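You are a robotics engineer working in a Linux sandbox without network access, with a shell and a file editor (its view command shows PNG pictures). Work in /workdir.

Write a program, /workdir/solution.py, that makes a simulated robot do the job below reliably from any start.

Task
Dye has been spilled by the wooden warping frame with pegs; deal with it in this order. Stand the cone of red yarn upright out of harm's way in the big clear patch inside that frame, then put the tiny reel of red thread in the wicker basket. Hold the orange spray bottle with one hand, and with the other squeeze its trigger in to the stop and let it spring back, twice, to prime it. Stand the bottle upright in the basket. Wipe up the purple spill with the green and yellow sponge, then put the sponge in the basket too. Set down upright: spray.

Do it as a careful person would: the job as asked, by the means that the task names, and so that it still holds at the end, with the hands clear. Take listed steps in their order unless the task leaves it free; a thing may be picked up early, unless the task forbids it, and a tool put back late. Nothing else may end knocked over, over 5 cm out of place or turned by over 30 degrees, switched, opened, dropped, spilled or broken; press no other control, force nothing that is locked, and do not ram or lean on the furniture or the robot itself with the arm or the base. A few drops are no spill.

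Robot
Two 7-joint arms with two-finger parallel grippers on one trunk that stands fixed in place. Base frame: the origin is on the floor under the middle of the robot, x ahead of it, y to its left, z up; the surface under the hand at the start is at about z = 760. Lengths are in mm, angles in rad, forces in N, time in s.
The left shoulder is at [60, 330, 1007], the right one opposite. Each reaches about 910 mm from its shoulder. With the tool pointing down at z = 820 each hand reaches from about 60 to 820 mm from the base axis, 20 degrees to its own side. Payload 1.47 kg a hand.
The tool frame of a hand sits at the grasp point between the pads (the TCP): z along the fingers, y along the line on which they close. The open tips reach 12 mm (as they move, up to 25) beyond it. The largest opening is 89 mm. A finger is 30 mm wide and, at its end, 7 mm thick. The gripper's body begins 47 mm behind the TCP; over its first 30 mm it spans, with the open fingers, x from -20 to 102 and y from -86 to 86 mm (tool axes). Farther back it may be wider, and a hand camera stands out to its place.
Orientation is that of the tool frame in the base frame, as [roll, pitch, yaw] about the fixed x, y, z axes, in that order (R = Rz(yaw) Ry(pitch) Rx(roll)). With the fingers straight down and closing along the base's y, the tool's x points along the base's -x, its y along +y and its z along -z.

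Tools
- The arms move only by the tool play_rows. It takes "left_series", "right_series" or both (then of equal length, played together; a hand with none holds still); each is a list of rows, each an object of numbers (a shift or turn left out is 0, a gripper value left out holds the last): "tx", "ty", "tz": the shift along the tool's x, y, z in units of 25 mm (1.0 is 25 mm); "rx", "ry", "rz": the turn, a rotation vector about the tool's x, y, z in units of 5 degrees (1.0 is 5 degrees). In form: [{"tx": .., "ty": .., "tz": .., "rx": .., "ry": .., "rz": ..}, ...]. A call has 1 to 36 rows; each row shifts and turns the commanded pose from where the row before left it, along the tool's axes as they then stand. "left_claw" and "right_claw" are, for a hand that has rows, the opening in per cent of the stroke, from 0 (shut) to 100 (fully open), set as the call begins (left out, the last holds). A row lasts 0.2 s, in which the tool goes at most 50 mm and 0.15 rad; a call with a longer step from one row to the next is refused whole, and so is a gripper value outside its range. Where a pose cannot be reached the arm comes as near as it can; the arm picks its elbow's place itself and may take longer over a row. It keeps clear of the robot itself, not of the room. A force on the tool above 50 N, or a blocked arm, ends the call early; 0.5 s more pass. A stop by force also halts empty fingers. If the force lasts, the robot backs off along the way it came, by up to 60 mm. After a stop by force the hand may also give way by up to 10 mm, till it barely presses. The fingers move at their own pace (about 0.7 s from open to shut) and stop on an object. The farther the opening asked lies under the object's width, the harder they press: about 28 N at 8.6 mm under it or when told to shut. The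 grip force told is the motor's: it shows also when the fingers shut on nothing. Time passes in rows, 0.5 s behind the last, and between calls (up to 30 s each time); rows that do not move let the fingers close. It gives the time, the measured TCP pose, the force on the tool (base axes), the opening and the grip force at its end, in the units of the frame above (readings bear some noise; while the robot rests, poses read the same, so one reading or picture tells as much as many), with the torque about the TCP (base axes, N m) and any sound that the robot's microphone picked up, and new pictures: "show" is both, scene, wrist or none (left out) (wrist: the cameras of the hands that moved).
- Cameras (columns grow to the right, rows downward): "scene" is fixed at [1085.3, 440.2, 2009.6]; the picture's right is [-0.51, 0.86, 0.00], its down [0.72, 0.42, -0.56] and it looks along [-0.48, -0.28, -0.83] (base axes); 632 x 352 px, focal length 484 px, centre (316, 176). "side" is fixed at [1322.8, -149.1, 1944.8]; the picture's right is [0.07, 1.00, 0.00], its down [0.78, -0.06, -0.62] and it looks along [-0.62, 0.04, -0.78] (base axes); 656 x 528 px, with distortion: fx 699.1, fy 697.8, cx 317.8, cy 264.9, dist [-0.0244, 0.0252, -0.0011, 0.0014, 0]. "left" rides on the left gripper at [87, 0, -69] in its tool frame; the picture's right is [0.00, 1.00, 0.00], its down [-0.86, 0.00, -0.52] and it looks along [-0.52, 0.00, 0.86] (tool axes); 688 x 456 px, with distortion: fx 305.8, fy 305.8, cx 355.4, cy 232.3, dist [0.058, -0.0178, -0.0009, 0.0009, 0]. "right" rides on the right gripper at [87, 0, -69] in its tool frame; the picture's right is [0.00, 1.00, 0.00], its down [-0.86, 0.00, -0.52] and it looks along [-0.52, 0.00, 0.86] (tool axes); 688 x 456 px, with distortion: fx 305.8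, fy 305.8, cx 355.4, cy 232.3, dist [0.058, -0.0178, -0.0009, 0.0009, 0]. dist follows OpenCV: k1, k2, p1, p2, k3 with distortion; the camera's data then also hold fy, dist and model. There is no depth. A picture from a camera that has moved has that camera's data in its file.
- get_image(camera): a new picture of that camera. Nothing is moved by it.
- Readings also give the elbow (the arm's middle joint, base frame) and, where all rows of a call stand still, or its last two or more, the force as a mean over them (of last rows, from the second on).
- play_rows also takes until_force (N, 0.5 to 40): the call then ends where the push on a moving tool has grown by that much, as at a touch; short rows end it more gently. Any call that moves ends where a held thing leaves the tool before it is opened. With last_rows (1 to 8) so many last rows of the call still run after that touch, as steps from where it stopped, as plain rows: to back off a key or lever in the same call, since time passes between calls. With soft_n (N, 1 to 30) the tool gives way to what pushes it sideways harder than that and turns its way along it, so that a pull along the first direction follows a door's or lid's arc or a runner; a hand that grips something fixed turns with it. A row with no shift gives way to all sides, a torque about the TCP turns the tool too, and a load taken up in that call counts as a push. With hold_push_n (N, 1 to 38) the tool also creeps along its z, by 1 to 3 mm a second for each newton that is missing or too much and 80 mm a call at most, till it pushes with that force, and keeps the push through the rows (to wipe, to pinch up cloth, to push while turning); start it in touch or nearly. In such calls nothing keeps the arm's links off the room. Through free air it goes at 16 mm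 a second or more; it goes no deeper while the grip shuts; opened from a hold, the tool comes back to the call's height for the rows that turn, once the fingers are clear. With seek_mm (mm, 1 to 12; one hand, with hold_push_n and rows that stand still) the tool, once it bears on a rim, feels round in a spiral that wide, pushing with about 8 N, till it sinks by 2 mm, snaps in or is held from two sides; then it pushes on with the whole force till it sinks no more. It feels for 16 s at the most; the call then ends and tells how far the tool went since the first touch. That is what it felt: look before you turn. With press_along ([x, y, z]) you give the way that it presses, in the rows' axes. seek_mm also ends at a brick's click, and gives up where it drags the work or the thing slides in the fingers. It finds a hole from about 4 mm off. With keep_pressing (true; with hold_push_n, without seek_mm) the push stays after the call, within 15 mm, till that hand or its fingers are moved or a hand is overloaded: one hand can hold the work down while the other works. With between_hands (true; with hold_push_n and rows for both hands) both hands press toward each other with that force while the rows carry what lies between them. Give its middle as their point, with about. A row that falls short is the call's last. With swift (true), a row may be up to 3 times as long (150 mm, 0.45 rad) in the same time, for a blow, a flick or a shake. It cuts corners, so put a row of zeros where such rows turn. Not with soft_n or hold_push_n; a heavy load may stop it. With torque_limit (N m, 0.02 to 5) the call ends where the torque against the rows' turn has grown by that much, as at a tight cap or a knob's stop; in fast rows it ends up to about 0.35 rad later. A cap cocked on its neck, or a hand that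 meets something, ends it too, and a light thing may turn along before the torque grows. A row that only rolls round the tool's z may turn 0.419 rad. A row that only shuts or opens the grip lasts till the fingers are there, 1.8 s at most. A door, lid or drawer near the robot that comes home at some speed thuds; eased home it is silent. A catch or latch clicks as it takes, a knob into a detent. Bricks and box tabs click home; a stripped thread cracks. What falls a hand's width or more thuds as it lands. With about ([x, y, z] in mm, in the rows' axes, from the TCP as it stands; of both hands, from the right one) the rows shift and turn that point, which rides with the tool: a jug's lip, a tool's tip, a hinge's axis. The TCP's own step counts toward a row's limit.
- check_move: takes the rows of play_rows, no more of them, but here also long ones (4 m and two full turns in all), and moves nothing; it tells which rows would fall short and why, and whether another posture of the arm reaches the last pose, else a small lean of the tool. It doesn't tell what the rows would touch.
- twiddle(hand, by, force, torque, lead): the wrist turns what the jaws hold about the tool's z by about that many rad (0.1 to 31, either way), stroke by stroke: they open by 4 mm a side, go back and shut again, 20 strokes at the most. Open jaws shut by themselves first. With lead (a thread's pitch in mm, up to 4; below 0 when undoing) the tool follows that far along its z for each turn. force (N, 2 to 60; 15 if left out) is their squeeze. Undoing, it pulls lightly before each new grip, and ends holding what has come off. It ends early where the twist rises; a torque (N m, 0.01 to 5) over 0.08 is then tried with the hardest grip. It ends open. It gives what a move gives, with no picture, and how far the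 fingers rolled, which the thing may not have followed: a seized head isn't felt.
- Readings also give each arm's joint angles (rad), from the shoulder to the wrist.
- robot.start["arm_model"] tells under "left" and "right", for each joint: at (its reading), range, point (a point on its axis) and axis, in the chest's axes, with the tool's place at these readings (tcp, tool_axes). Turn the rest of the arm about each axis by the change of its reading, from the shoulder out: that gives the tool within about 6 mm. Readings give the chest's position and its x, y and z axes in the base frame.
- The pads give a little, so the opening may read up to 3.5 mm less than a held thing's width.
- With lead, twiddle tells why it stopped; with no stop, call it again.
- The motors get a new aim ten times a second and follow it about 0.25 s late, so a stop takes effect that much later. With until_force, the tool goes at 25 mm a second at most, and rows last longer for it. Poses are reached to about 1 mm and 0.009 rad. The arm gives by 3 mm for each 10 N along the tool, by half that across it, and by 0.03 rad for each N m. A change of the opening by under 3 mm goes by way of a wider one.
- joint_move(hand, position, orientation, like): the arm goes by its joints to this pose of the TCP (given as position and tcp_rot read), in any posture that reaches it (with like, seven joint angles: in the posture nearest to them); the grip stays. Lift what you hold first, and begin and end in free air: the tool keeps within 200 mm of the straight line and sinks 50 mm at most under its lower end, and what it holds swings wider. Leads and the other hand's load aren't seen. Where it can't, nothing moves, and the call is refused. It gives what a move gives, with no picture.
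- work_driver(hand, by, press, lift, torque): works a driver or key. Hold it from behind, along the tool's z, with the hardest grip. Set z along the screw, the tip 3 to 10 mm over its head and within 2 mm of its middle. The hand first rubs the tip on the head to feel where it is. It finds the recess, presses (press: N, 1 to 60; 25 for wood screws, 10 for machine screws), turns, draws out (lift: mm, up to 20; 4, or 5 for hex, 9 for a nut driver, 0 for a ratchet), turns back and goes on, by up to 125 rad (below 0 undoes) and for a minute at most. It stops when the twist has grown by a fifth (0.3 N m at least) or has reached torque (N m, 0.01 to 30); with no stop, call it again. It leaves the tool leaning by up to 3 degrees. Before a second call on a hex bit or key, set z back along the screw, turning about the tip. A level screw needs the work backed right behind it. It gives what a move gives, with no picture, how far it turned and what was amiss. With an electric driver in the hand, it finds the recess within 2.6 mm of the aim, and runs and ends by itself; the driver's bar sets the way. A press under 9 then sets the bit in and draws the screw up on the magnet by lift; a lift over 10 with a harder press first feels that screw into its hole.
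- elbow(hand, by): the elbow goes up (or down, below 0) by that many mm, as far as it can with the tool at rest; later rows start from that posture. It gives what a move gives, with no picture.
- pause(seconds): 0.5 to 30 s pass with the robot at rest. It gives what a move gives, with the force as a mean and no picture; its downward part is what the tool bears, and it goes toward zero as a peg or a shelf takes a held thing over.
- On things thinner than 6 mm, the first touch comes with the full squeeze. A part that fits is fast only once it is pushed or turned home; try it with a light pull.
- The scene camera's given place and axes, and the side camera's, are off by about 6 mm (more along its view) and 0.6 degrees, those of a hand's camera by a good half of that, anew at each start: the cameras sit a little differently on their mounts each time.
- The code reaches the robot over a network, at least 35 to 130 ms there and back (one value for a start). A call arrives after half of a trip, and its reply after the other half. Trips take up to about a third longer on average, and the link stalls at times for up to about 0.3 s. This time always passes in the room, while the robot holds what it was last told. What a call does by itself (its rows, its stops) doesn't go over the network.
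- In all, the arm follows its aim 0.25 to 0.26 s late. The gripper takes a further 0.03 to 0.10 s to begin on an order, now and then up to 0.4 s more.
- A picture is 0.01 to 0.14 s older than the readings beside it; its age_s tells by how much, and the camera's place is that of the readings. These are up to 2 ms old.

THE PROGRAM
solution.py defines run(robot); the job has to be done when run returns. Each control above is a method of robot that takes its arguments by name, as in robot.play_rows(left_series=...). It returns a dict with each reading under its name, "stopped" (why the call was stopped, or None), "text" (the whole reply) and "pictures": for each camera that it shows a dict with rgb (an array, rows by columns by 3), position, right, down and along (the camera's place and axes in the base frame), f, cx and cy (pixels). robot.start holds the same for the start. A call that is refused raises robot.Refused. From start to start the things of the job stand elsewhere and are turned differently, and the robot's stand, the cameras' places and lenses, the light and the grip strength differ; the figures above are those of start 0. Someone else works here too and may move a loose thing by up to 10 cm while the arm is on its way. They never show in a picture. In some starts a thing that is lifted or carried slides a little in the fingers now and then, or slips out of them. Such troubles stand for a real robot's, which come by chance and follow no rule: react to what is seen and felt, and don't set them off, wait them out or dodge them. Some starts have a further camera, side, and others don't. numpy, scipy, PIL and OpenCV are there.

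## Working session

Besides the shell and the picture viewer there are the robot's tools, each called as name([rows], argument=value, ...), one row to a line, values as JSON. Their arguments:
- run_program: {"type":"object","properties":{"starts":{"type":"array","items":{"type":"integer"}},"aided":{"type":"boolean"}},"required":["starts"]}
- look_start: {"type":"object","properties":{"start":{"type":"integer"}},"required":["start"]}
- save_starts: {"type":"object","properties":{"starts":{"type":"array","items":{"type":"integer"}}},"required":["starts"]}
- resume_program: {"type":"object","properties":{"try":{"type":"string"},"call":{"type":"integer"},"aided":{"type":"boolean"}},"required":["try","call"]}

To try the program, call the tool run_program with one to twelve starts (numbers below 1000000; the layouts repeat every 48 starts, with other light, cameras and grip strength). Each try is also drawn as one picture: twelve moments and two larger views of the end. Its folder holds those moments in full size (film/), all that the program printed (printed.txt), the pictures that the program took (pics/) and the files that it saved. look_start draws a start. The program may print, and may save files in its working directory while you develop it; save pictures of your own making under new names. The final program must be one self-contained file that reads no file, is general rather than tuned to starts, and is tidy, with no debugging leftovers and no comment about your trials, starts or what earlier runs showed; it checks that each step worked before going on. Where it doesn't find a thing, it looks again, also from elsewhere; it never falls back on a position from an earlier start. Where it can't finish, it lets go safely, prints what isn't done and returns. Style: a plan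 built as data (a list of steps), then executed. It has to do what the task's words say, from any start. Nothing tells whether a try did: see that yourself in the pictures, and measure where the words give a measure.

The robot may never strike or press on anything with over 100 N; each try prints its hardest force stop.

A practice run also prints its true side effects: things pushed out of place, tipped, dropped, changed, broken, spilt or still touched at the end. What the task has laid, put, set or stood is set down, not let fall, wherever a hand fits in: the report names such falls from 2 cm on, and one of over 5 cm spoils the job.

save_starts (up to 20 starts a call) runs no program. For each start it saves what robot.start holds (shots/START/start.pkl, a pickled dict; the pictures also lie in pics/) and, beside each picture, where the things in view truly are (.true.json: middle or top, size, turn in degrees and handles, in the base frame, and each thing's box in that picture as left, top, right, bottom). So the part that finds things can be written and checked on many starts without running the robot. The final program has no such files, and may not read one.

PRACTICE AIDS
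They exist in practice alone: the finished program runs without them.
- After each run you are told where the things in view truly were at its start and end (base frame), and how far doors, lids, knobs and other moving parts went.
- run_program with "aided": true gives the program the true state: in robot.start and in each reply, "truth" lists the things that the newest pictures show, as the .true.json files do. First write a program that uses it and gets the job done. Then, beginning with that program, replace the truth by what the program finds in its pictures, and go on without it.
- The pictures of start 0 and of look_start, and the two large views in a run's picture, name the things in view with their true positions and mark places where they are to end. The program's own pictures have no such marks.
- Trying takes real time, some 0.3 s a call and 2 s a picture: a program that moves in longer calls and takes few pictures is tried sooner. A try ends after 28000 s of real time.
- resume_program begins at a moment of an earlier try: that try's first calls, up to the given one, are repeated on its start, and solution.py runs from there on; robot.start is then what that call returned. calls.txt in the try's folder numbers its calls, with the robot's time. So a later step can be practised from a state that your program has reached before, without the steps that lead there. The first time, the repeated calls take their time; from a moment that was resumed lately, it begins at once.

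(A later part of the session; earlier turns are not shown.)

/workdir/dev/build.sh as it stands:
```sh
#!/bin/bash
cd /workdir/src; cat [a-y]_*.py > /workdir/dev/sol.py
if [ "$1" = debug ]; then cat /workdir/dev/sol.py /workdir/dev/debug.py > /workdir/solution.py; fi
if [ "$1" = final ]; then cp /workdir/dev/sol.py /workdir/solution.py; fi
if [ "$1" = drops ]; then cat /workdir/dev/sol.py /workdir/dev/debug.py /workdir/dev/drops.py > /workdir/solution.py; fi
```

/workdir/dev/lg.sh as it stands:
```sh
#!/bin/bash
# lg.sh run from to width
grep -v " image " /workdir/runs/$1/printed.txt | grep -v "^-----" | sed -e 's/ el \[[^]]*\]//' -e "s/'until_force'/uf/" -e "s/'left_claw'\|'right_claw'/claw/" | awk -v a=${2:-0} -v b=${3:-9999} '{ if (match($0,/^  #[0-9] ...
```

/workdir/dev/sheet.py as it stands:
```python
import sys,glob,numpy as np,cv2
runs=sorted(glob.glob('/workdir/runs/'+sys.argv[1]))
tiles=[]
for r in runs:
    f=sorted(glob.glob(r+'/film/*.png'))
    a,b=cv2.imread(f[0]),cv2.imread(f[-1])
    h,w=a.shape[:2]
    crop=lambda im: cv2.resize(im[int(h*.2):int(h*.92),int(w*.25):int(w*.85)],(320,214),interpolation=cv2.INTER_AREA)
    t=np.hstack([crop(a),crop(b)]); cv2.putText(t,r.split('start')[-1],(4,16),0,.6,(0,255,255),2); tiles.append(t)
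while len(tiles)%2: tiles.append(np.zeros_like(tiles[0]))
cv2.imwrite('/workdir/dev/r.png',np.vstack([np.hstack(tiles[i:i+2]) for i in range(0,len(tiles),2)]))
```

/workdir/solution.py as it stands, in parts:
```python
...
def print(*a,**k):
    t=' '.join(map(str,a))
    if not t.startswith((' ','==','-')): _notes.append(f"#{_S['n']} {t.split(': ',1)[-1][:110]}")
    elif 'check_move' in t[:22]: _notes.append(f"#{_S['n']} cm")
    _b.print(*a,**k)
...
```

run_program(starts=[1048,1016,1090,1081,1029,1069,1052,1001,1008,1037,184,1093])

```text
start 1048: the program ran to its end; ended at 405 s after 206 calls; force stops 0; side effects: none; picture: runs/040_start1048/film.png
truly, at the start (base frame, mm): small yarn cone middle [500.0, 54.0, 847.0], turned -151.0 degrees; space inside the warping board top [750.0, 70.0, 760.0], turned -90.0 degrees; thread spool middle [400.0, -312.0, 781.0], turned 158.0 degrees; wicker basket middle [351.0, 260.0, 805.0], turned -179.0 degrees; stain remover spray middle [480.0, -277.0, 872.0], turned 71.0 degrees; stain remover spray trigger middle [470.0, -306.0, 940.0], turned to -0.0 degrees (shut 0.0, open 20.0); basket top [351.0, 260.0, 768.0], turned -179.0 degrees; sponge middle [327.0, 28.0, 776.0]; taut yarn hank middle [626.0, -50.0, 813.0], turned -90.0 degrees
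truly, at the end (base frame, mm): small yarn cone middle [737.0, 50.0, 848.0], turned -150.0 degrees; space inside the warping board top [750.0, 70.0, 760.0], turned -90.0 degrees; thread spool middle [385.0, 225.0, 789.0], turned 165.0 degrees; wicker basket middle [351.0, 257.0, 805.0], turned -178.0 degrees; stain remover spray middle [311.0, 224.0, 880.0], turned -44.0 degrees; stain remover spray trigger middle [289.0, 246.0, 948.0], turned to -0.0 degrees (shut 0.0, open 20.0); basket top [351.0, 257.0, 768.0], turned -178.0 degrees; sponge middle [367.0, 277.0, 784.0]; yarn scale tare button middle [594.0, 705.0, 781.0], slid to -0.0 (shut 0.0, open 2.0)
truly, parts that move: stain remover spray trigger turns from 0 (shut) to 20 (open) degrees: -0 at the start, -0 to 20 on the way, -0 at the end; yarn scale tare button slides from 0 (shut) to 2 (open) mm: -0 at the start, -0 to -0 on the way, -0 at the end
-----------------------------------------------------------------------------------------------------------------------------------------------------------------------------------------------------------------------------------------------------------------------------------------------------------------------------------------------------------------------------------------------------------------------------------------------------------------------------------------------------------------------------------------------------------------------------------------------------------------------------------------------------------------------------------------------------------------------------------------------------------------------------------------------------------------------------------------------------------------------------------------------------------------------------------------------------------------------------------------------------------------------------------------------------------------------------------------------------------------------------------------------------------------------------------------------------------------------------------------------------------------------------------------------------------------------------------------------------------------------------------------------------------------------------------------------------------------------------------------------------------------------------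------------------------------------------------------------------------------------------------------------------------------------------------------------------------------------------------------------------------------------------------------------------------------------------------------------------------------------------------------------------------------------------------------------------------------------------------------------------------------------------------------------------------------------------------------------------------------------------------------------------------------------------------------------------------------------------------------------------------------------------------------------------------------------------------------------------------------------------------------------------------------------------------------------------------------------------------------------------------------------------------------------------------------------------------
#206 The job is done.

start 1016: the program ran to its end; ended at 393 s after 191 calls; force stops 0; side effects: none; picture: runs/040_start1016/film.png
truly, at the start (base frame, mm): small yarn cone middle [550.0, 30.0, 847.0], turned -90.0 degrees; space inside the warping board top [800.0, 70.0, 760.0], turned -90.0 degrees; thread spool middle [336.0, -339.0, 781.0], turned 124.0 degrees; wicker basket middle [422.0, 212.0, 805.0], turned -66.0 degrees; stain remover spray middle [412.0, -218.0, 872.0], turned -145.0 degrees; stain remover spray trigger middle [437.0, -201.0, 940.0], turned to -0.0 degrees (shut 0.0, open 20.0); basket top [422.0, 212.0, 768.0], turned -66.0 degrees; sponge middle [400.0, -41.0, 776.0]; taut yarn hank middle [676.0, -50.0,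 813.0], turned -90.0 degrees
truly, at the end (base frame, mm): small yarn cone middle [787.0, 49.0, 847.0], turned -76.0 degrees; space inside the warping board top [800.0, 70.0, 760.0], turned -90.0 degrees; thread spool middle [438.0, 263.0, 789.0], turned 81.0 degrees; wicker basket middle [422.0, 212.0, 805.0], turned -66.0 degrees; stain remover spray middle [373.0, 220.0, 880.0], turned 70.0 degrees; stain remover spray trigger middle [363.0, 192.0, 948.0], turned to -0.0 degrees (shut 0.0, open 20.0); basket top [422.0, 212.0, 768.0], turned -66.0 degrees; sponge middle [449.0, 202.0, 784.0]
truly, parts that move: stain remover spray trigger turns from 0 (shut) to 20 (open) degrees: -0 at the start, -0 to 20 on the way, -0 at the end
-------------------------------------------------------------------------------------------------------------------------------------------------------------------------------------------------------------------------------------------------------------------------------------------------------------------------------------------------------------------------------------------------------------------------------------------------------------------------------------------------------------------------------------------------------------------------------------------------------------------------------------------------------------------------------------------------------------------------------------------------------------------------------------------------------------------------------------------------------------------------------------------------------------------------------------------------------------------------------------------------------------------------------------------------------------------------------------------------------------------------------------------------------------------------------------------------------------------------------------------------------------------------------------------------------------------------------------------------------------------------------------------------------------------------------------------------------------------------------------------------------------------------------------------------------------------------------------------------------------------------------------------------------------------------------------------------------------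----------------------------------------------------------------------------------------------------------------------------------------------------------------------------------------------------------------------------------------------------------------------------------------------------------------------------------------------------------------------------------------------------------------------------------------------------------------------------------------------------------------------------------------------------------------------------------------------------------------------------------------------------------------------------------------------------------------------------------------------------------------------------------------------------------------------------------------------------------------
#191 The job is done.

start 1090: the program ran to its end; ended at 415 s after 224 calls; force stops 0; side effects: none; picture: runs/040_start1090/film.png
truly, at the start (base frame, mm): small yarn cone middle [507.0, 20.0, 847.0], turned -112.0 degrees; space inside the warping board top [800.0, 70.0, 760.0], turned -90.0 degrees; thread spool middle [468.0, -331.0, 781.0], turned 63.0 degrees; wicker basket middle [381.0, 218.0, 805.0], turned 88.0 degrees; stain remover spray middle [556.0, -374.0, 872.0], turned -39.0 degrees; stain remover spray trigger middle [533.0, -354.0, 940.0], turned to -0.0 degrees (shut 0.0, open 20.0); basket top [381.0, 218.0, 768.0], turned 88.0 degrees; sponge middle [384.0, -39.0, 776.0]; taut yarn hank middle [676.0, -50.0, 813.0], turned -90.0 degrees
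truly, at the end (base frame, mm): small yarn cone middle [788.0, 46.0, 847.0], turned -97.0 degrees; space inside the warping board top [800.0, 70.0, 760.0], turned -90.0 degrees; thread spool middle [415.0, 275.0, 782.0], turned -97.0 degrees; wicker basket middle [381.0, 218.0, 805.0], turned 88.0 degrees; stain remover spray middle [346.0, 252.0, 880.0], turned 42.0 degrees; stain remover spray trigger middle [324.0, 231.0, 948.0], turned to -0.0 degrees (shut 0.0, open 20.0); basket top [381.0, 218.0, 768.0], turned 88.0 degrees; sponge middle [400.0, 198.0, 784.0]
truly, parts that move: stain remover spray trigger turns from 0 (shut) to 20 (open) degrees: -0 at the start, -0 to 20 on the way, -0 at the end
--------------------------------------------------------------------------------------------------------------------------------------------------------------------------------------------------------------------------------------------------------------------------------------------------------------------------------------------------------------------------------------------------------------------------------------------------------------------------------------------------------------------------------------------------------------------------------------------------------------------------------------------------------------------------------------------------------------------------------------------------------------------------------------------------------------------------------------------------------------------------------------------------------------------------------------------------------------------------------------------------------------------------------------------------------------------------------------------------------------------------------------------------------------------------------------------------------------------------------------------------------------------------------------------------------------------------------------------------------------------------------------------------------------------------------------------------------------------------------------------------------------------------------------------------------------------------------------------------------------------------------------------------------------------------------------------------------------------------------------------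---------------------------------------------------------------------------------------------------------------------------------------------------------------------------------------------------------------------------------------------------------------------------------------------------------------------------------------------------------------------------------------------------------------------------------------------------------------------------------------------------------------------------------------------------------------------------------------------------------------------------------------------------------------------
#28 the cone of red yarn touched something on its way | #77 the reel of red thread slipped out of the fingers | #111 the spray bottle slid in the fingers | #224 The job is done.

start 1081: the program ran to its end; ended at 380 s after 179 calls; force stops 0; side effects: none; picture: runs/040_start1081/film.png
truly, at the start (base frame, mm): small yarn cone middle [513.0, -41.0, 847.0], turned 87.0 degrees; space inside the warping board top [800.0, 20.0, 760.0], turned -90.0 degrees; thread spool middle [386.0, -330.0, 781.0], turned 112.0 degrees; wicker basket middle [468.0, 138.0, 805.0], turned 102.0 degrees; stain remover spray middle [506.0, -583.0, 872.0], turned 156.0 degrees; stain remover spray trigger middle [534.0, -596.0, 940.0], turned to -0.0 degrees (shut 0.0, open 20.0); basket top [468.0, 138.0, 768.0], turned 102.0 degrees; sponge middle [397.0, -98.0, 776.0]; taut yarn hank middle [676.0, -100.0, 813.0], turned -90.0 degrees
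truly, at the end (base frame, mm): small yarn cone middle [787.0, -2.0, 847.0], turned 102.0 degrees; space inside the warping board top [800.0, 20.0, 760.0], turned -90.0 degrees; thread spool middle [500.0, 191.0, 789.0], turned 49.0 degrees; wicker basket middle [467.0, 142.0, 805.0], turned 101.0 degrees; stain remover spray middle [439.0, 181.0, 880.0], turned -125.0 degrees; stain remover spray trigger middle [456.0, 206.0, 948.0], turned to -0.0 degrees (shut 0.0, open 20.0); basket top [467.0, 142.0, 768.0], turned 101.0 degrees; sponge middle [490.0, 125.0, 784.0]
truly, parts that move: stain remover spray trigger turns from 0 (shut) to 20 (open) degrees: -0 at the start, -0 to 20 on the way, -0 at the end
-----------------------------------------------------------------------------------------------------------------------------------------------------------------------------------------------------------------------------------------------------------------------------------------------------------------------------------------------------------------------------------------------------------------------------------------------------------------------------------------------------------------------------------------------------------------------------------------------------------------------------------------------------------------------------------------------------------------------------------------------------------------------------------------------------------------------------------------------------------------------------------------------------------------------------------------------------------------------------------------------------------------------------------------------------------------------------------------------------------------------------------------------------------------------------------------------------------------------------------------------------------------------------------------------------------------------------------------------------------------------------------------------------------------------------------------------------------------------------------------------------------------------------------------------------------------------------------------------------------------------------------------------------------------------------------------------------------------------------------------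------------------------------------------------------------------------------------------------------------------------------------------------------------------------------------------------------------------------------------------------------------------------------------------------------------------------------------------------------------------------------------------------------------------------------------------------------------------------------------------------------------------------------------------------------------------------------------------------------------------------------------------------------------------------------------------------------------------------------------------------------------------------------------------------------------------------------------
#179 The job is done.

start 1029: the program ran to its end; ended at 397 s after 194 calls; force stops 0; side effects: none; picture: runs/040_start1029/film.png
truly, at the start (base frame, mm): small yarn cone middle [447.0, 70.0, 847.0], turned -26.0 degrees; space inside the warping board top [700.0, 120.0, 760.0], turned -90.0 degrees; thread spool middle [265.0, -90.0, 781.0], turned 34.0 degrees; wicker basket middle [343.0, 273.0, 805.0], turned 166.0 degrees; stain remover spray middle [447.0, -380.0, 872.0], turned -43.0 degrees; stain remover spray trigger middle [424.0, -360.0, 940.0], turned to -0.0 degrees (shut 0.0, open 20.0); basket top [343.0, 273.0, 768.0], turned 166.0 degrees; sponge middle [300.0, 24.0, 776.0]; taut yarn hank middle [576.0, 0.0, 813.0], turned -90.0 degrees; yarn snippet middle [688.0, 105.0, 761.0]; yarn end middle [712.0, 132.0, 769.0]; yarn end middle [706.0, 107.0, 770.0]
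truly, at the end (base frame, mm): small yarn cone middle [678.0, 110.0, 847.0], turned -10.0 degrees; space inside the warping board top [700.0, 120.0, 760.0], turned -90.0 degrees; thread spool middle [295.0, 249.0, 789.0], turned 60.0 degrees; wicker basket middle [343.0, 273.0, 805.0], turned 166.0 degrees; stain remover spray middle [326.0, 320.0, 880.0], turned -149.0 degrees; stain remover spray trigger middle [352.0, 335.0, 948.0], turned to -0.0 degrees (shut 0.0, open 20.0); basket top [343.0, 273.0, 768.0], turned 166.0 degrees; sponge middle [355.0, 249.0, 784.0]; yarn scale tare button middle [544.0, 755.0, 781.0], slid to -0.0 (shut 0.0, open 2.0)
truly, parts that move: stain remover spray trigger turns from 0 (shut) to 20 (open) degrees: -0 at the start, -0 to 20 on the way, -0 at the end; yarn scale tare button slides from 0 (shut) to 2 (open) mm: -0 at the start, -0 to -0 on the way, -0 at the end
------------------------------------------------------------------------------------------------------------------------------------------------------------------------------------------------------------------------------------------------------------------------------------------------------------------------------------------------------------------------------------------------------------------------------------------------------------------------------------------------------------------------------------------------------------------------------------------------------------------------------------------------------------------------------------------------------------------------------------------------------------------------------------------------------------------------------------------------------------------------------------------------------------------------------------------------------------------------------------------------------------------------------------------------------------------------------------------------------------------------------------------------------------------------------------------------------------------------------------------------------------------------------------------------------------------------------------------------------------------------------------------------------------------------------------------------------------------------------------------------------------------------------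-----------------------------------------------------------------------------------------------------------------------------------------------------------------------------------------------------------------------------------------------------------------------------------------------------------------------------------------------------------------------------------------------------------------------------------------------------------------------------------------------------------------------------------------------------------------------------------------------------------------------------------------------------------------------------------------------------------------------------------------------------------------------------------------------------------------------------------------------------------------------------------------------------------------------------------------------------------------------------------------------------------------------------------------------
#194 The job is done.

start 1069: the program ran to its end; ended at 377 s after 182 calls; force stops 0; side effects: none; picture: runs/040_start1069/film.png
truly, at the start (base frame, mm): small yarn cone middle [500.0, 30.0, 847.0], turned -90.0 degrees; space inside the warping board top [750.0, 70.0, 760.0], turned -90.0 degrees; thread spool middle [296.0, -312.0, 781.0], turned 29.0 degrees; wicker basket middle [361.0, 218.0, 805.0], turned -72.0 degrees; stain remover spray middle [441.0, -292.0, 872.0], turned -65.0 degrees; stain remover spray trigger middle [428.0, -265.0, 940.0], turned to -0.0 degrees (shut 0.0, open 20.0); basket top [361.0, 218.0, 768.0], turned -72.0 degrees; sponge middle [301.0, -111.0, 776.0]; taut yarn hank middle [626.0, -50.0, 813.0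], turned -90.0 degrees
truly, at the end (base frame, mm): small yarn cone middle [738.0, 50.0, 848.0], turned -91.0 degrees; space inside the warping board top [750.0, 70.0, 760.0], turned -90.0 degrees; thread spool middle [389.0, 268.0, 789.0], turned -43.0 degrees; wicker basket middle [361.0, 218.0, 805.0], turned -72.0 degrees; stain remover spray middle [322.0, 249.0, 880.0], turned -117.0 degrees; stain remover spray trigger middle [336.0, 276.0, 948.0], turned to -0.0 degrees (shut 0.0, open 20.0); basket top [361.0, 218.0, 768.0], turned -72.0 degrees; sponge middle [387.0, 204.0, 784.0]
truly, parts that move: stain remover spray trigger turns from 0 (shut) to 20 (open) degrees: -0 at the start, -0 to 20 on the way, -0 at the end
----------------------------------------------------------------------------------------------------------------------------------------------------------------------------------------------------------------------------------------------------------------------------------------------------------------------------------------------------------------------------------------------------------------------------------------------------------------------------------------------------------------------------------------------------------------------------------------------------------------------------------------------------------------------------------------------------------------------------------------------------------------------------------------------------------------------------------------------------------------------------------------------------------------------------------------------------------------------------------------------------------------------------------------------------------------------------------------------------------------------------------------------------------------------------------------------------------------------------------------------------------------------------------------------------------------------------------------------------------------------------------------------------------------------------------------------------------------------------------------------------------------------------------------------------------------------------------------------------------------------------------------------------------------------------------------------------------------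-------------------------------------------------------------------------------------------------------------------------------------------------------------------------------------------------------------------------------------------------------------------------------------------------------------------------------------------------------------------------------------------------------------------------------------------------------------------------------------------------------------------------------------------------------------------------------------------------------------------------------------------------------------------------------------------------------------------------------------------------------------------------------------------------------------------------------------------------------------
#182 The job is done.

start 1052: the program ran to its end; ended at 501 s after 266 calls; force stops 0; side effects: none; picture: runs/040_start1052/film.png
truly, at the start (base frame, mm): small yarn cone middle [474.0, 5.0, 847.0], turned 111.0 degrees; space inside the warping board top [750.0, 70.0, 760.0], turned -90.0 degrees; thread spool middle [302.0, -131.0, 781.0], turned 47.0 degrees; wicker basket middle [350.0, 216.0, 805.0], turned -6.0 degrees; stain remover spray middle [418.0, -435.0, 872.0], turned -111.0 degrees; stain remover spray trigger middle [429.0, -406.0, 940.0], turned to -0.0 degrees (shut 0.0, open 20.0); basket top [350.0, 216.0, 768.0], turned -6.0 degrees; sponge middle [323.0, 41.0, 776.0]; taut yarn hank middle [626.0, -50.0, 813.0], turned -90.0 degrees
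truly, at the end (base frame, mm): small yarn cone middle [747.0, 56.0, 847.0], turned 125.0 degrees; space inside the warping board top [750.0, 70.0, 760.0], turned -90.0 degrees; thread spool middle [301.0, 182.0, 789.0], turned -41.0 degrees; wicker basket middle [349.0, 216.0, 805.0], turned -6.0 degrees; stain remover spray middle [323.0, 260.0, 880.0], turned -141.0 degrees; stain remover spray trigger middle [347.0, 279.0, 948.0], turned to -0.0 degrees (shut 0.0, open 20.0); basket top [349.0, 216.0, 768.0], turned -6.0 degrees; sponge middle [365.0, 195.0, 784.0]; yarn scale tare button middle [594.0, 705.0, 781.0], slid to -0.0 (shut 0.0, open 2.0)
truly, parts that move: stain remover spray trigger turns from 0 (shut) to 20 (open) degrees: -0 at the start, -0 to 20 on the way, -0 at the end; yarn scale tare button slides from 0 (shut) to 2 (open) mm: -0 at the start, -0 to -0 on the way, -0 at the end
---------------------------------------------------------------------------------------------------------------------------------------------------------------------------------------------------------------------------------------------------------------------------------------------------------------------------------------------------------------------------------------------------------------------------------------------------------------------------------------------------------------------------------------------------------------------------------------------------------------------------------------------------------------------------------------------------------------------------------------------------------------------------------------------------------------------------------------------------------------------------------------------------------------------------------------------------------------------------------------------------------------------------------------------------------------------------------------------------------------------------------------------------------------------------------------------------------------------------------------------------------------------------------------------------------------------------------------------------------------------------------------------------------------------------------------------------------------------------------------------------------------------------------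-------------------------------------------------------------------------------------------------------------------------------------------------------------------------------------------------------------------------------------------------------------------------------------------------------------------------------------------------------------------------------------------------------------------------------------------------------------------------------------------------------------------------------------------------------------------------------------------------------------------------------------------------------------------------------------------------------------------------------------------------------------------------------------------------------------------------------------------
#28 the cone of red yarn touched something on its way | #133 the right hand touched something | #138 the spray bottle touched something on its way | #161 the spray bottle slid in the fingers | #266 The job is done.

start 1001: the program ran to its end; ended at 378 s after 189 calls; force stops 0; side effects: none; picture: runs/040_start1001/film.png
truly, at the start (base frame, mm): small yarn cone middle [525.0, 125.0, 847.0], turned -8.0 degrees; space inside the warping board top [800.0, 120.0, 760.0], turned -90.0 degrees; thread spool middle [462.0, -191.0, 781.0], turned 151.0 degrees; wicker basket middle [388.0, 307.0, 805.0], turned -173.0 degrees; stain remover spray middle [440.0, -316.0, 872.0], turned -178.0 degrees; stain remover spray trigger middle [471.0, -315.0, 940.0], turned to -0.0 degrees (shut 0.0, open 20.0); basket top [388.0, 307.0, 768.0], turned -173.0 degrees; sponge middle [388.0, -41.0, 776.0]; taut yarn hank middle [676.0, 0.0, 813.0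], turned -90.0 degrees
truly, at the end (base frame, mm): small yarn cone middle [782.0, 99.0, 847.0], turned 21.0 degrees; space inside the warping board top [800.0, 120.0, 760.0], turned -90.0 degrees; thread spool middle [349.0, 258.0, 789.0], turned 80.0 degrees; wicker basket middle [387.0, 307.0, 805.0], turned -173.0 degrees; stain remover spray middle [351.0, 341.0, 880.0], turned -129.0 degrees; stain remover spray trigger middle [370.0, 365.0, 948.0], turned to -0.0 degrees (shut 0.0, open 20.0); basket top [387.0, 307.0, 768.0], turned -173.0 degrees; sponge middle [409.0, 290.0, 784.0]
truly, parts that move: stain remover spray trigger turns from 0 (shut) to 20 (open) degrees: -0 at the start, -0 to 20 on the way, -0 at the end
---------------------------------------------------------------------------------------------------------------------------------------------------------------------------------------------------------------------------------------------------------------------------------------------------------------------------------------------------------------------------------------------------------------------------------------------------------------------------------------------------------------------------------------------------------------------------------------------------------------------------------------------------------------------------------------------------------------------------------------------------------------------------------------------------------------------------------------------------------------------------------------------------------------------------------------------------------------------------------------------------------------------------------------------------------------------------------------------------------------------------------------------------------------------------------------------------------------------------------------------------------------------------------------------------------------------------------------------------------------------------------------------------------------------------------------------------------------------------------------------------------------------------------------------------------------------------------------------------------------------------------------------------------------------------------------------------------------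--------------------------------------------------------------------------------------------------------------------------------------------------------------------------------------------------------------------------------------------------------------------------------------------------------------------------------------------------------------------------------------------------------------------------------------------------------------------------------------------------------------------------------------------------------------------------------------------------------------------------------------------------------------------------------------------------------------------------------------------------------------------------------------------------------------------------------------------------------------
#189 The job is done.

start 1008: the program ran to its end; ended at 398 s after 190 calls; force stops 0; side effects: none; picture: runs/040_start1008/film.png
truly, at the start (base frame, mm): small yarn cone middle [491.0, 50.0, 847.0], turned -134.0 degrees; space inside the warping board top [750.0, 70.0, 760.0], turned -90.0 degrees; thread spool middle [454.0, -265.0, 781.0], turned 68.0 degrees; wicker basket middle [361.0, 256.0, 805.0], turned -43.0 degrees; stain remover spray middle [323.0, -446.0, 872.0], turned 180.0 degrees; stain remover spray trigger middle [354.0, -446.0, 940.0], turned to -0.0 degrees (shut 0.0, open 20.0); basket top [361.0, 256.0, 768.0], turned -43.0 degrees; sponge middle [329.0, 7.0, 776.0]; taut yarn hank middle [626.0, -50.0, 813.0], turned -90.0 degrees
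truly, at the end (base frame, mm): small yarn cone middle [741.0, 61.0, 847.0], turned -119.0 degrees; space inside the warping board top [750.0, 70.0, 760.0], turned -90.0 degrees; thread spool middle [367.0, 204.0, 789.0], turned 46.0 degrees; wicker basket middle [361.0, 256.0, 805.0], turned -43.0 degrees; stain remover spray middle [414.0, 249.0, 880.0], turned 93.0 degrees; stain remover spray trigger middle [415.0, 218.0, 948.0], turned to -0.0 degrees (shut 0.0, open 20.0); basket top [361.0, 256.0, 768.0], turned -43.0 degrees; sponge middle [333.0, 255.0, 784.0]; yarn scale tare button middle [594.0, 705.0, 781.0], slid to -0.0 (shut 0.0, open 2.0)
truly, parts that move: stain remover spray trigger turns from 0 (shut) to 20 (open) degrees: -0 at the start, -0 to 20 on the way, -0 at the end; yarn scale tare button slides from 0 (shut) to 2 (open) mm: -0 at the start, -0 to -0 on the way, -0 at the end
---------------------------------------------------------------------------------------------------------------------------------------------------------------------------------------------------------------------------------------------------------------------------------------------------------------------------------------------------------------------------------------------------------------------------------------------------------------------------------------------------------------------------------------------------------------------------------------------------------------------------------------------------------------------------------------------------------------------------------------------------------------------------------------------------------------------------------------------------------------------------------------------------------------------------------------------------------------------------------------------------------------------------------------------------------------------------------------------------------------------------------------------------------------------------------------------------------------------------------------------------------------------------------------------------------------------------------------------------------------------------------------------------------------------------------------------------------------------------------------------------------------------------------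------------------------------------------------------------------------------------------------------------------------------------------------------------------------------------------------------------------------------------------------------------------------------------------------------------------------------------------------------------------------------------------------------------------------------------------------------------------------------------------------------------------------------------------------------------------------------------------------------------------------------------------------------------------------------------------------------------------------------------------------------------------------------------------------------------------------------------------------------------------------------------------------------------------------------------------------------------------------------------------------------------------------
#163 cm | #164 cm | #190 The job is done.

start 1037: the program ran to its end; ended at 426 s after 209 calls; force stops 0; side effects: none; picture: runs/040_start1037/film.png
truly, at the start (base frame, mm): small yarn cone middle [528.0, -15.0, 847.0], turned -104.0 degrees; space inside the warping board top [800.0, 20.0, 760.0], turned -90.0 degrees; thread spool middle [369.0, -80.0, 781.0], turned -138.0 degrees; wicker basket middle [444.0, 177.0, 805.0], turned 7.0 degrees; stain remover spray middle [456.0, -540.0, 872.0], turned 147.0 degrees; stain remover spray trigger middle [482.0, -556.0, 940.0], turned to -0.0 degrees (shut 0.0, open 20.0); basket top [444.0, 177.0, 768.0], turned 7.0 degrees; sponge middle [425.0, -271.0, 776.0]; taut yarn hank middle [676.0, -100.0, 813.0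], turned -90.0 degrees
truly, at the end (base frame, mm): small yarn cone middle [792.0, -8.0, 847.0], turned -104.0 degrees; space inside the warping board top [800.0, 20.0, 760.0], turned -90.0 degrees; thread spool middle [485.0, 138.0, 789.0], turned -120.0 degrees; wicker basket middle [440.0, 176.0, 805.0], turned 7.0 degrees; stain remover spray middle [413.0, 129.0, 880.0], turned 140.0 degrees; stain remover spray trigger middle [437.0, 110.0, 948.0], turned to -0.0 degrees (shut 0.0, open 20.0); basket top [440.0, 176.0, 768.0], turned 7.0 degrees; sponge middle [458.0, 198.0, 784.0]
truly, parts that move: stain remover spray trigger turns from 0 (shut) to 20 (open) degrees: -0 at the start, -0 to 20 on the way, -0 at the end
-------------------------------------------------------------------------------------------------------------------------------------------------------------------------------------------------------------------------------------------------------------------------------------------------------------------------------------------------------------------------------------------------------------------------------------------------------------------------------------------------------------------------------------------------------------------------------------------------------------------------------------------------------------------------------------------------------------------------------------------------------------------------------------------------------------------------------------------------------------------------------------------------------------------------------------------------------------------------------------------------------------------------------------------------------------------------------------------------------------------------------------------------------------------------------------------------------------------------------------------------------------------------------------------------------------------------------------------------------------------------------------------------------------------------------------------------------------------------------------------------------------------------------------------------------------------------------------------------------------------------------------------------------------------------------------------------------------------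----------------------------------------------------------------------------------------------------------------------------------------------------------------------------------------------------------------------------------------------------------------------------------------------------------------------------------------------------------------------------------------------------------------------------------------------------------------------------------------------------------------------------------------------------------------------------------------------------------------------------------------------------------------------------------------------------------------------------------------------------------------------------------------------------------------------------------------------------------
#209 The job is done.

start 184: the program ran to its end; ended at 394 s after 186 calls; force stops 0; side effects: none; picture: runs/040_start184/film.png
truly, at the start (base frame, mm): small yarn cone middle [500.0, 54.0, 847.0], turned -151.0 degrees; space inside the warping board top [750.0, 70.0, 760.0], turned -90.0 degrees; thread spool middle [400.0, -312.0, 781.0], turned 158.0 degrees; wicker basket middle [351.0, 260.0, 805.0], turned -179.0 degrees; stain remover spray middle [480.0, -277.0, 872.0], turned 71.0 degrees; stain remover spray trigger middle [470.0, -306.0, 940.0], turned to -0.0 degrees (shut 0.0, open 20.0); basket top [351.0, 260.0, 768.0], turned -179.0 degrees; sponge middle [327.0, 28.0, 776.0]; taut yarn hank middle [626.0, -50.0, 813.0], turned -90.0 degrees
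truly, at the end (base frame, mm): small yarn cone middle [752.0, 56.0, 848.0], turned -135.0 degrees; thread spool middle [390.0, 229.0, 789.0], turned 73.0 degrees; wicker basket middle [351.0, 263.0, 805.0], turned -178.0 degrees; stain remover spray middle [372.0, 307.0, 880.0], turned -44.0 degrees; stain remover spray trigger middle [350.0, 328.0, 948.0], turned to -0.0 degrees (shut 0.0, open 20.0); basket top [351.0, 263.0, 768.0], turned -178.0 degrees; sponge middle [329.0, 243.0, 784.0]; yarn scale tare button middle [594.0, 705.0, 781.0], slid to -0.0 (shut 0.0, open 2.0)
truly, parts that move: stain remover spray trigger turns from 0 (shut) to 20 (open) degrees: -0 at the start, -0 to 20 on the way, -0 at the end; yarn scale tare button slides from 0 (shut) to 2 (open) mm: -0 at the start, -0 to -0 on the way, -0 at the end
-------------------------------------------------------------------------------------------------------------------------------------------------------------------------------------------------------------------------------------------------------------------------------------------------------------------------------------------------------------------------------------------------------------------------------------------------------------------------------------------------------------------------------------------------------------------------------------------------------------------------------------------------------------------------------------------------------------------------------------------------------------------------------------------------------------------------------------------------------------------------------------------------------------------------------------------------------------------------------------------------------------------------------------------------------------------------------------------------------------------------------------------------------------------------------------------------------------------------------------------------------------------------------------------------------------------------------------------------------------------------------------------------------------------------------------------------------------------------------------------------------------------------------------------------------------------------------------------------------------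----------------------------------------------------------------------------------------------------------------------------------------------------------------------------------------------------------------------------------------------------------------------------------------------------------------------------------------------------------------------------------------------------------------------------------------------------------------------------------------------------------------------------------------------------------------------------------------------------------------------------------------------------------------------------------------------------------------------------------------------------------------------------------------------------------------------------------------------------------------------------------------------------------------------------------------------------------------
#186 The job is done.

start 1093: the program ran to its end; ended at 408 s after 201 calls; force stops 0; side effects: none; picture: runs/040_start1093/film.png
truly, at the start (base frame, mm): small yarn cone middle [455.0, 35.0, 847.0], turned 68.0 degrees; space inside the warping board top [750.0, 70.0, 760.0], turned -90.0 degrees; thread spool middle [334.0, -257.0, 781.0], turned 175.0 degrees; wicker basket middle [376.0, 251.0, 805.0], turned 80.0 degrees; stain remover spray middle [469.0, -517.0, 872.0], turned 112.0 degrees; stain remover spray trigger middle [481.0, -545.0, 940.0], turned to -0.0 degrees (shut 0.0, open 20.0); basket top [376.0, 251.0, 768.0], turned 80.0 degrees; sponge middle [311.0, 32.0, 776.0]; taut yarn hank middle [626.0, -50.0, 813.0], turned -90.0 degrees
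truly, at the end (base frame, mm): small yarn cone middle [737.0, 50.0, 848.0], turned 83.0 degrees; space inside the warping board top [750.0, 70.0, 760.0], turned -90.0 degrees; thread spool middle [410.0, 203.0, 789.0], turned 180.0 degrees; wicker basket middle [376.0, 251.0, 805.0], turned 80.0 degrees; stain remover spray middle [344.0, 213.0, 880.0], turned 125.0 degrees; stain remover spray trigger middle [361.0, 188.0, 948.0], turned to -0.0 degrees (shut 0.0, open 20.0); basket top [376.0, 251.0, 768.0], turned 80.0 degrees; sponge middle [398.0, 268.0, 784.0]
truly, parts that move: stain remover spray trigger turns from 0 (shut) to 20 (open) degrees: -0 at the start, -0 to 20 on the way, -0 at the end; yarn scale tare button slides from 0 (shut) to 2 (open) mm: -0 at the start, -0 to -0 on the way, -0 at the end
---------------------------------------------------------------------------------------------------------------------------------------------------------------------------------------------------------------------------------------------------------------------------------------------------------------------------------------------------------------------------------------------------------------------------------------------------------------------------------------------------------------------------------------------------------------------------------------------------------------------------------------------------------------------------------------------------------------------------------------------------------------------------------------------------------------------------------------------------------------------------------------------------------------------------------------------------------------------------------------------------------------------------------------------------------------------------------------------------------------------------------------------------------------------------------------------------------------------------------------------------------------------------------------------------------------------------------------------------------------------------------------------------------------------------------------------------------------------------------------------------------------------------------------------------------------------------------------------------------------------------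--------------------------------------------------------------------------------------------------------------------------------------------------------------------------------------------------------------------------------------------------------------------------------------------------------------------------------------------------------------------------------------------------------------------------------------------------------------------------------------------------------------------------------------------------------------------------------------------------------------------------------------------------------------------------------------------------------------------------------------------------------------------------------------------------------------------------------------------------------------------------------------------------------------------------------------------------
#201 The job is done.
```

```bash
cd /workdir/dev; python3 sheet.py '040_*'; for r in ../runs/040_*; do echo -n "${r##*start}:$(grep -c 'heard: click' $r/printed.txt) "; done; echo; ./lg.sh 040_start1052 122 200 165 | grep -v "come_to\]" | grep -v "\[move <travel\] $" | head -64
```

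```text
1001:2 1008:2 1016:2 1029:2 1037:2 1048:2 1052:2 1069:2 1081:2 1090:2 1093:2 184:2 
 #122 t=235 l 3r at [476,10,990] tilt 10 w 23.7 g 28 F [-1.4,1.2,-2.4] [move <take_for] 
 #124 t=241 r 2r {claw: 100.0} at [351,-511,1099] tilt 0 w 89.0 g 0 F [0.0,-0.2,0.8] [fingers] 
 #125 t=246 r 20r at [414,-137,932] tilt 90 w 89.0 g 0 F [-0.4,-1.1,0.2] [move] 
 refit d[0,0,0] a0
 refit d[1,0,-4] a0
 #127 t=247 r 2r at [415,-111,928] tilt 90 w 89.0 g 0 F [0.2,-0.3,-1.1] [move] 
 #128 t=250 r 13r {uf: 6.0} at [415,-70,928] tilt 90 w 89.0 g 0 F [-0.5,-0.2,0.1] [move <feel] TOUCH11
 #129 t=251 r 2r {claw: 100.0} at [416,-70,928] tilt 90 w 89.0 g 0 F [0.1,0.0,0.6] [fingers] 
 #130 t=253 r 6r at [415,-141,933] tilt 90 w 89.0 g 0 F [-0.4,0.2,0.4] [move] 
 refit d[0,0,0] a0
 refit d[0,0,0] a0
 #132 t=256 r 8r at [415,-219,1104] tilt 90 w 89.0 g 0 F [-0.7,-0.5,0.6] [move] 
prime the spray bottle: the right hand touched something
 look ('scene','left','right') 0.4s: cone[747,56,847]; bottle*[413,-45,884]; basket[349,214,804]; sponge[323,40,776]; reel[303,181,790] 
 #138 t=263 l 7r {uf: 4.0} at [436,-18,990] tilt 10 w 23.7 g 28 F [0.8,0.6,-1.3] [move <travel] TOUCH3
prime the spray bottle: the spray bottle touched something on its way
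 #139 t=264 l 11r {uf: 3.0} at [436,-19,990] tilt 10 w 23.7 g 28 F [1.2,-0.1,-0.3] [move <let_down] TOUCH2
 #140 t=267 l 2r {claw: 78.7} at [436,-19,989] tilt 10 w 70.5 g 0 F [-0.6,0.9,-0.9] [fingers <let_go] 
 #141 t=268 l 3r at [436,-18,1029] tilt 10 w 70.5 g 0 F [-0.4,-0.5,0.2] [move <back_off] 
 look ('left',) 0.1s: basket[349,214,804]; sponge[323,40,776]; reel[301,182,790] 
 look ('scene','left','right') 0.5s: cone[747,56,847]; bottle[448,-18,873]; basket[349,214,804]; sponge[323,40,776]; reel[301,182,790] 
 #150 t=278 l 2r {claw: 78.7} at [349,509,1098] tilt 0 w 70.5 g 0 F [0.1,0.7,-0.4] [fingers <take] 
 look ('left',) 0.1s: bottle[445,-18,873]; basket[349,214,804]; sponge[323,40,776]; reel[301,182,790] 
 #154 t=284 l 5r {uf: 6.0} at [433,-20,1019] tilt 11 w 70.5 g 0 F [-0.2,-0.2,0.6] [move <feel] 
 look ('left',) 0.2s: bottle[445,-17,873]; basket[349,214,804]; sponge[323,40,776]; reel[301,182,790] 
 #156 t=287 l 10r {uf: 6.0} at [433,-18,975] tilt 11 w 70.5 g 0 F [0.1,1.0,-0.2] [move <feel] 
 look ('left',) 0.3s: bottle[446,-17,873]; basket[349,214,804]; sponge[322,40,776]; reel[301,182,790] 
 #158 t=289 l 2r {claw: 0.0} at [433,-18,975] tilt 11 w 24.3 g 28 F [-0.5,-0.1,0.4] [fingers <take] 
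 #159 t=290 l 3r at [432,-18,991] tilt 10 w 24.3 g 28 F [-0.9,-0.6,-5.1] [move <take_for] 
 #160 t=294 l 5r {uf: 4.0} at [399,-51,993] tilt 10 w 26.3 g 0 F [-0.8,-0.9,0.5] [move <travel] TOUCH4
 #161 t=295 l 2r {claw: 0.0} at [399,-51,993] tilt 10 w 23.7 g 27 F [0.6,0.5,-0.4] [fingers <check_grip] 
prime the spray bottle: the spray bottle slid in the fingers
 #162 t=296 l 13r {uf: 3.0} at [399,-51,993] tilt 10 w 23.7 g 28 F [0.5,-0.5,1.2] [move <let_down] TOUCH2
 #163 t=297 l 2r {claw: 78.7} at [399,-51,993] tilt 10 w 70.2 g 0 F [0.3,-0.4,-1.1] [fingers <let_go] 
 #164 t=298 l 3r at [398,-51,1030] tilt 10 w 70.2 g 0 F [0.6,0.2,0.4] [move <back_off] 
 look ('left',) 0.1s: basket[348,215,804]; sponge[322,40,776]; reel[300,182,790] 
 look ('scene','left','right') 0.5s: cone[747,56,847]; bottle[410,-51,873]; basket[348,215,804]; sponge[322,40,776]; reel[300,182,790] 
 #173 t=309 l 2r {claw: 78.7} at [351,510,1101] tilt 0 w 70.3 g 0 F [-0.6,0.3,0.6] [fingers <take] 
 look ('left',) 0.2s: bottle[407,-51,873]; basket[348,215,804]; sponge[322,40,776]; reel[300,182,790] 
 #177 t=316 l 5r {uf: 6.0} at [398,-50,1020] tilt 10 w 70.3 g 0 F [-0.6,0.6,0.8] [move <feel] 
 look ('left',) 0.1s: bottle[407,-51,873]; basket[348,215,804]; sponge[322,40,776]; reel[300,182,790] 
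 #179 t=318 l 10r {uf: 6.0} at [397,-49,976] tilt 10 w 70.3 g 0 F [0.3,0.3,-0.2] [move <feel] 
 look ('left',) 0.2s: bottle[410,-51,873]; basket[348,215,804]; sponge[323,40,776]; reel[300,182,790] 
 #181 t=320 l 1r {uf: 6.0} at [399,-51,974] tilt 10 w 70.3 g 0 F [1.2,-1.0,0.3] [move <feel] 
 #182 t=321 l 2r {claw: 0.0} at [399,-51,974] tilt 10 w 24.1 g 28 F [0.1,0.4,0.3] [fingers <take] 
 #183 t=322 l 3r at [399,-51,991] tilt 10 w 24.1 g 28 F [0.0,0.1,-5.2] [move <take_for] 
 #185 t=325 r 2r {claw: 100.0} at [350,-509,1100] tilt 0 w 89.0 g 0 F [0.1,-0.3,0.4] [fingers] 
 #186 t=329 r 20r at [415,-139,929] tilt 90 w 89.0 g 0 F [-0.1,0.4,-0.1] [move] 
 refit d[0,0,0] a0
 refit d[1,0,-2] a0
 #188 t=331 r 2r at [415,-110,930] tilt 90 w 89.0 g 0 F [0.4,0.1,-0.5] [move] 
 #189 t=334 r 13r {uf: 6.0} at [416,-51,930] tilt 90 w 89.0 g 0 F [0.4,-0.7,0.0] [move <feel] 
 #190 t=335 r 2r at [412,-51,931] tilt 90 w 89.0 g 0 F [0.4,-0.2,0.0] [move] 
 #191 t=337 r 2r {claw: 0.0} at [412,-53,930] tilt 90 w 51.0 g 28 F [-1.9,-3.3,0.7] [fingers <stroke] heard: click
 #192 t=338 r 2r {claw: 87.6} at [413,-52,931] tilt 90 w 78.1 g 0 F [0.1,0.8,-0.2] [fingers <stroke] 
 #194 t=342 r 2r {claw: 0.0} at [412,-53,930] tilt 90 w 50.6 g 27 F [-2.8,-2.5,0.6] [fingers <stroke] heard: click
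 #195 t=343 r 2r {claw: 87.6} at [412,-52,931] tilt 90 w 77.8 g 0 F [0.2,0.1,-0.1] [fingers <stroke] 
 #197 t=346 r 2r {claw: 100.0} at [413,-52,931] tilt 90 w 88.8 g 0 F [1.1,0.6,0.5] [fingers] 
 #198 t=348 r 8r at [414,-142,932] tilt 90 w 88.8 g 0 F [1.2,-0.4,-0.1] [move] 
 refit d[0,0,0] a0
 refit d[2,0,1] a0
 #200 t=351 r 8r at [413,-221,1103] tilt 90 w 88.8 g 0 F [-0.3,0.0,-0.1] [move] 
```

View /workdir/dev/r.png

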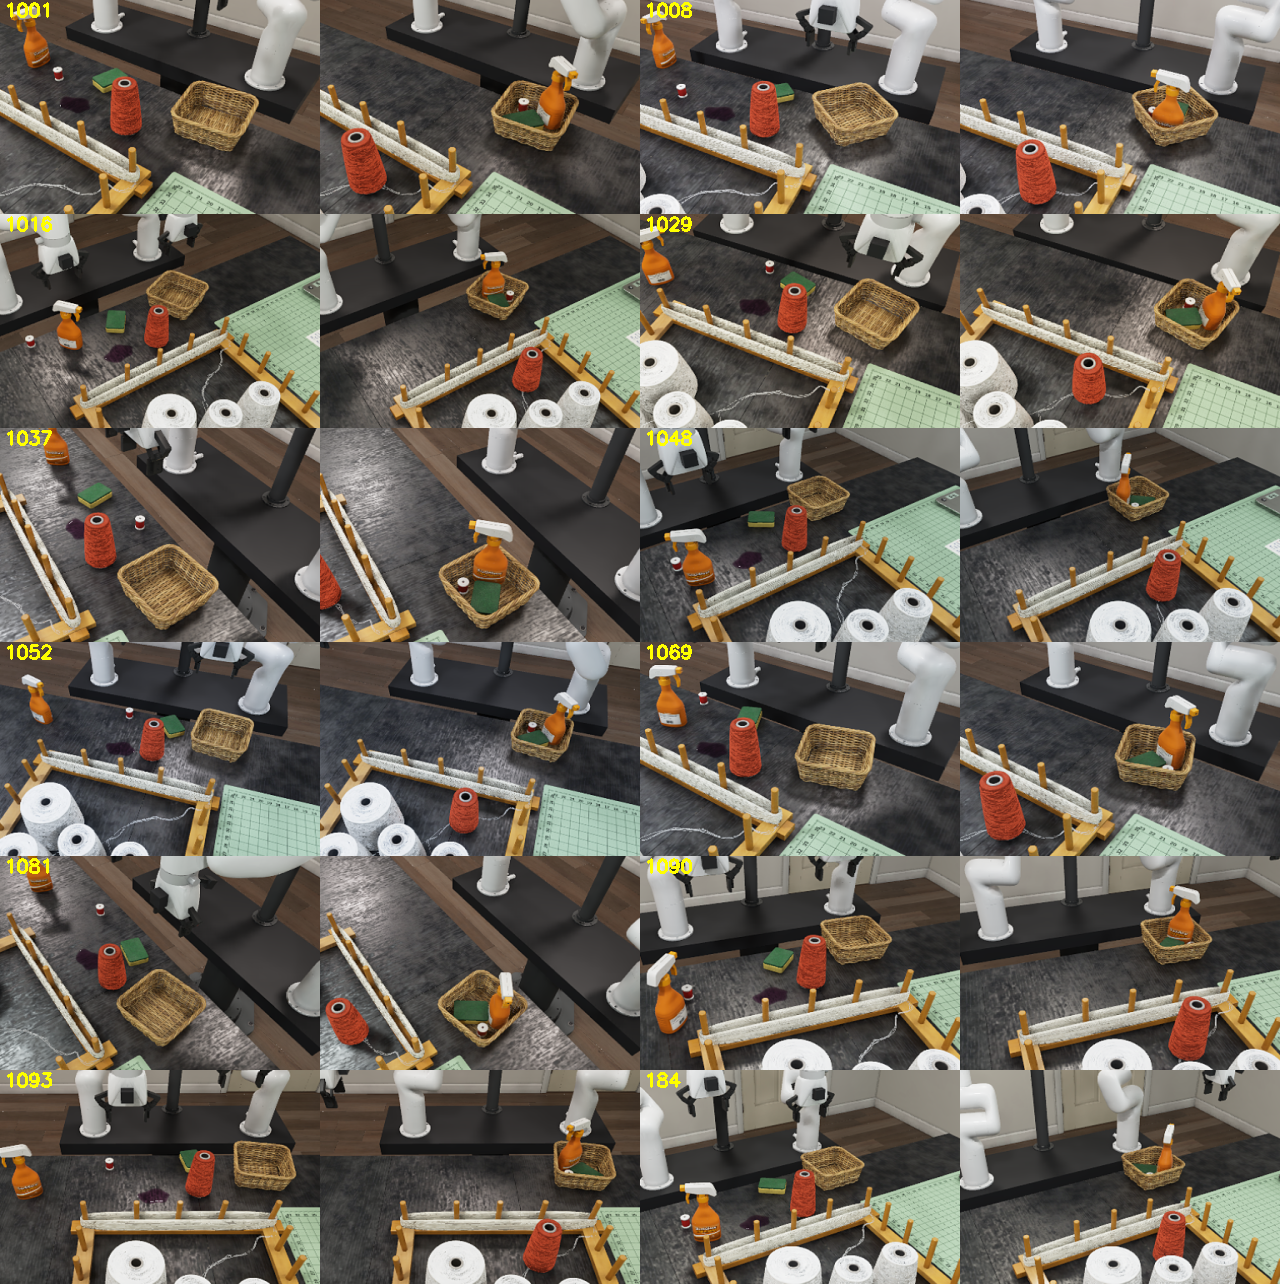

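```bash
cd /workdir/dev; bash build.sh final; cp sol.py final_041.py; rm -rf src_041; cp -r ../src src_041; cd ..; wc -l solution.py; awk 'length>120' solution.py | wc -l; python3 -m py_compile solution.py && echo compiles; python3 -m pyflakes solution.py 2>&1 | head; grep -n -i "truth\|open(\|pickle\|debug\|trial\|start [0-9]\|todo\|print(" solution.py; python3 - <<'E'
import ast,re,collections
src=open('solution.py').read(); t=ast.parse(src)
names=[n.name for n in ast.walk(t) if isinstance(n,(ast.FunctionDef,ast.ClassDef))]+[x.id for n in t.body if isinstance(n,ast.Assign) for tg in n.targets for x in ast.walk(tg) if isinstance(x,ast.Name)]+[a.asname or a.name for n in t.body if isinstance(n,(ast.Import,ast.ImportFrom)) for a in n.names]
print('used once:',[n for n in set(names) if len(re.findall(r'\b'+n+r'\b',src))<2])
E
grep -n "#" solution.py | grep -v "# ---" | cut -c1-150 | sed 's/  */ /g' | head -50; rm -rf __pycache__
```

```text
1795 solution.py
0
compiles
python3.13: No module named pyflakes
429:            for trial in (best + step * direction, best - step * direction):
430:                value = score(trial)
432:                    best, top = trial, value
1775:            print(f"{text}: {trouble}")
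1795:    print("Not done: " + "; ".join(text for text, *_ in PLAN[done:]) if PLAN[done:] else "The job is done.")
used once: []
21:CELL = 2.0 # the spacing of grids
135: across: tuple # the line on which the fingers close
136: back: float # how far the TCP stays short of the point
137: width: float # the opening that is read while the thing is held
138: opening: float # the opening to come with
139: loose: float # the opening to go with
140: squeeze: float = 0.0 # the opening to ask for
141: sideways: bool = False # the fingers must come and go square to the thing's axis
142: along: tuple = (0, 0, -1) # where the fingers point, before they lean about the closing line
152: self.halo = halo # where it should have a darker surround
153: self.key = key # the colour to search for
154: self.rests = rests # the ways in which it can lie on a floor
155: self.period = period # the turn on the floor after which it looks the same
156: self.alike = np.array([pose(axes=turn(Z, degrees)) for degrees in alike]) # the same, about its axis
251:CLIPPED = 1.5 # the brightness given to pixels that are too bright for the camera, and look too yellow and pale
253:# Each colour after white balance, as (hues in degrees, saturations, least brightness), from shade to glare.
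266:MIXED = {"label": "orange", "core": "red"} # partly of that colour, partly white or black
352: if colour == "wicker": # the floor may be as brown, but is smooth
397: coloured, white = np.array([0.0, 3.0]), np.zeros(2) # matching and all pixels
473:FAR = 30.0 # a gap that is wide enough for anything
541:HAND_ROOM = 66.0 # what stands in the frame is taller than its rails, so it is given a wider berth
621: for view in views: # the table glares here and there, but nothing stands where any view sees past to it
626: table = grey * (view.value < np.percentile(shades, 90) / 2) # far darker than the white yarn
646:HIGH = TABLE + 270 # at this height an empty hand passes over everything
658: tool: np.ndarray # the tool's pose in the thing's frame
696: self.snags = 0 # how often its load could not be brought to a goal
697: self.shaken = False # whether its load has just slid or touched something
698: self.clicked = False # whether a click was heard in its latest move
871:CLOSE = 380.0 # from this near, a hand's camera places things well enough to grip them
881: self.at = {} # the pose in which each thing was seen last
882: self.range = {} # how far away the camera was that gave this pose
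883: self.seen = set() # the things that the latest look showed
884: self.fallen = set() # the things that have fallen since they were held last, and may lean on others
885: self.tried = [] # the arms and holds that had better not be tried again
886: self.blocked = [] # the goals on the way to which something was met
887: self.strokes = 0 # how often the trigger has been squeezed
888: self.wipes = 0 # how often the sponge has been brought down on the spill
889: self.patch = None # the middle of the frame's clear patch
892: self.gains = {camera: max(1.0, 210 / np.percentile(picture["rgb"].min(2), 99)) # brighten dim cameras
925: # Looking
1057: # Moving
1100:LIFT = 15.0 # how high things are carried over bare table
1101:DRAG = 45.0 # how far the reel is dragged from what it lies against
1458:# The basket just takes all three things. Along the diagonal from the bottle's corner:
1460:# The sponge may come to lie on the basket's sloping walls or on the reel, at these heights and tilts:
1518:TRIGGER_FREE = 78.0 # an opening that lets the trigger all the way out
1611: camera_error = slide - np.clip(slide, -4, 4) # a longer slide would have been felt
```

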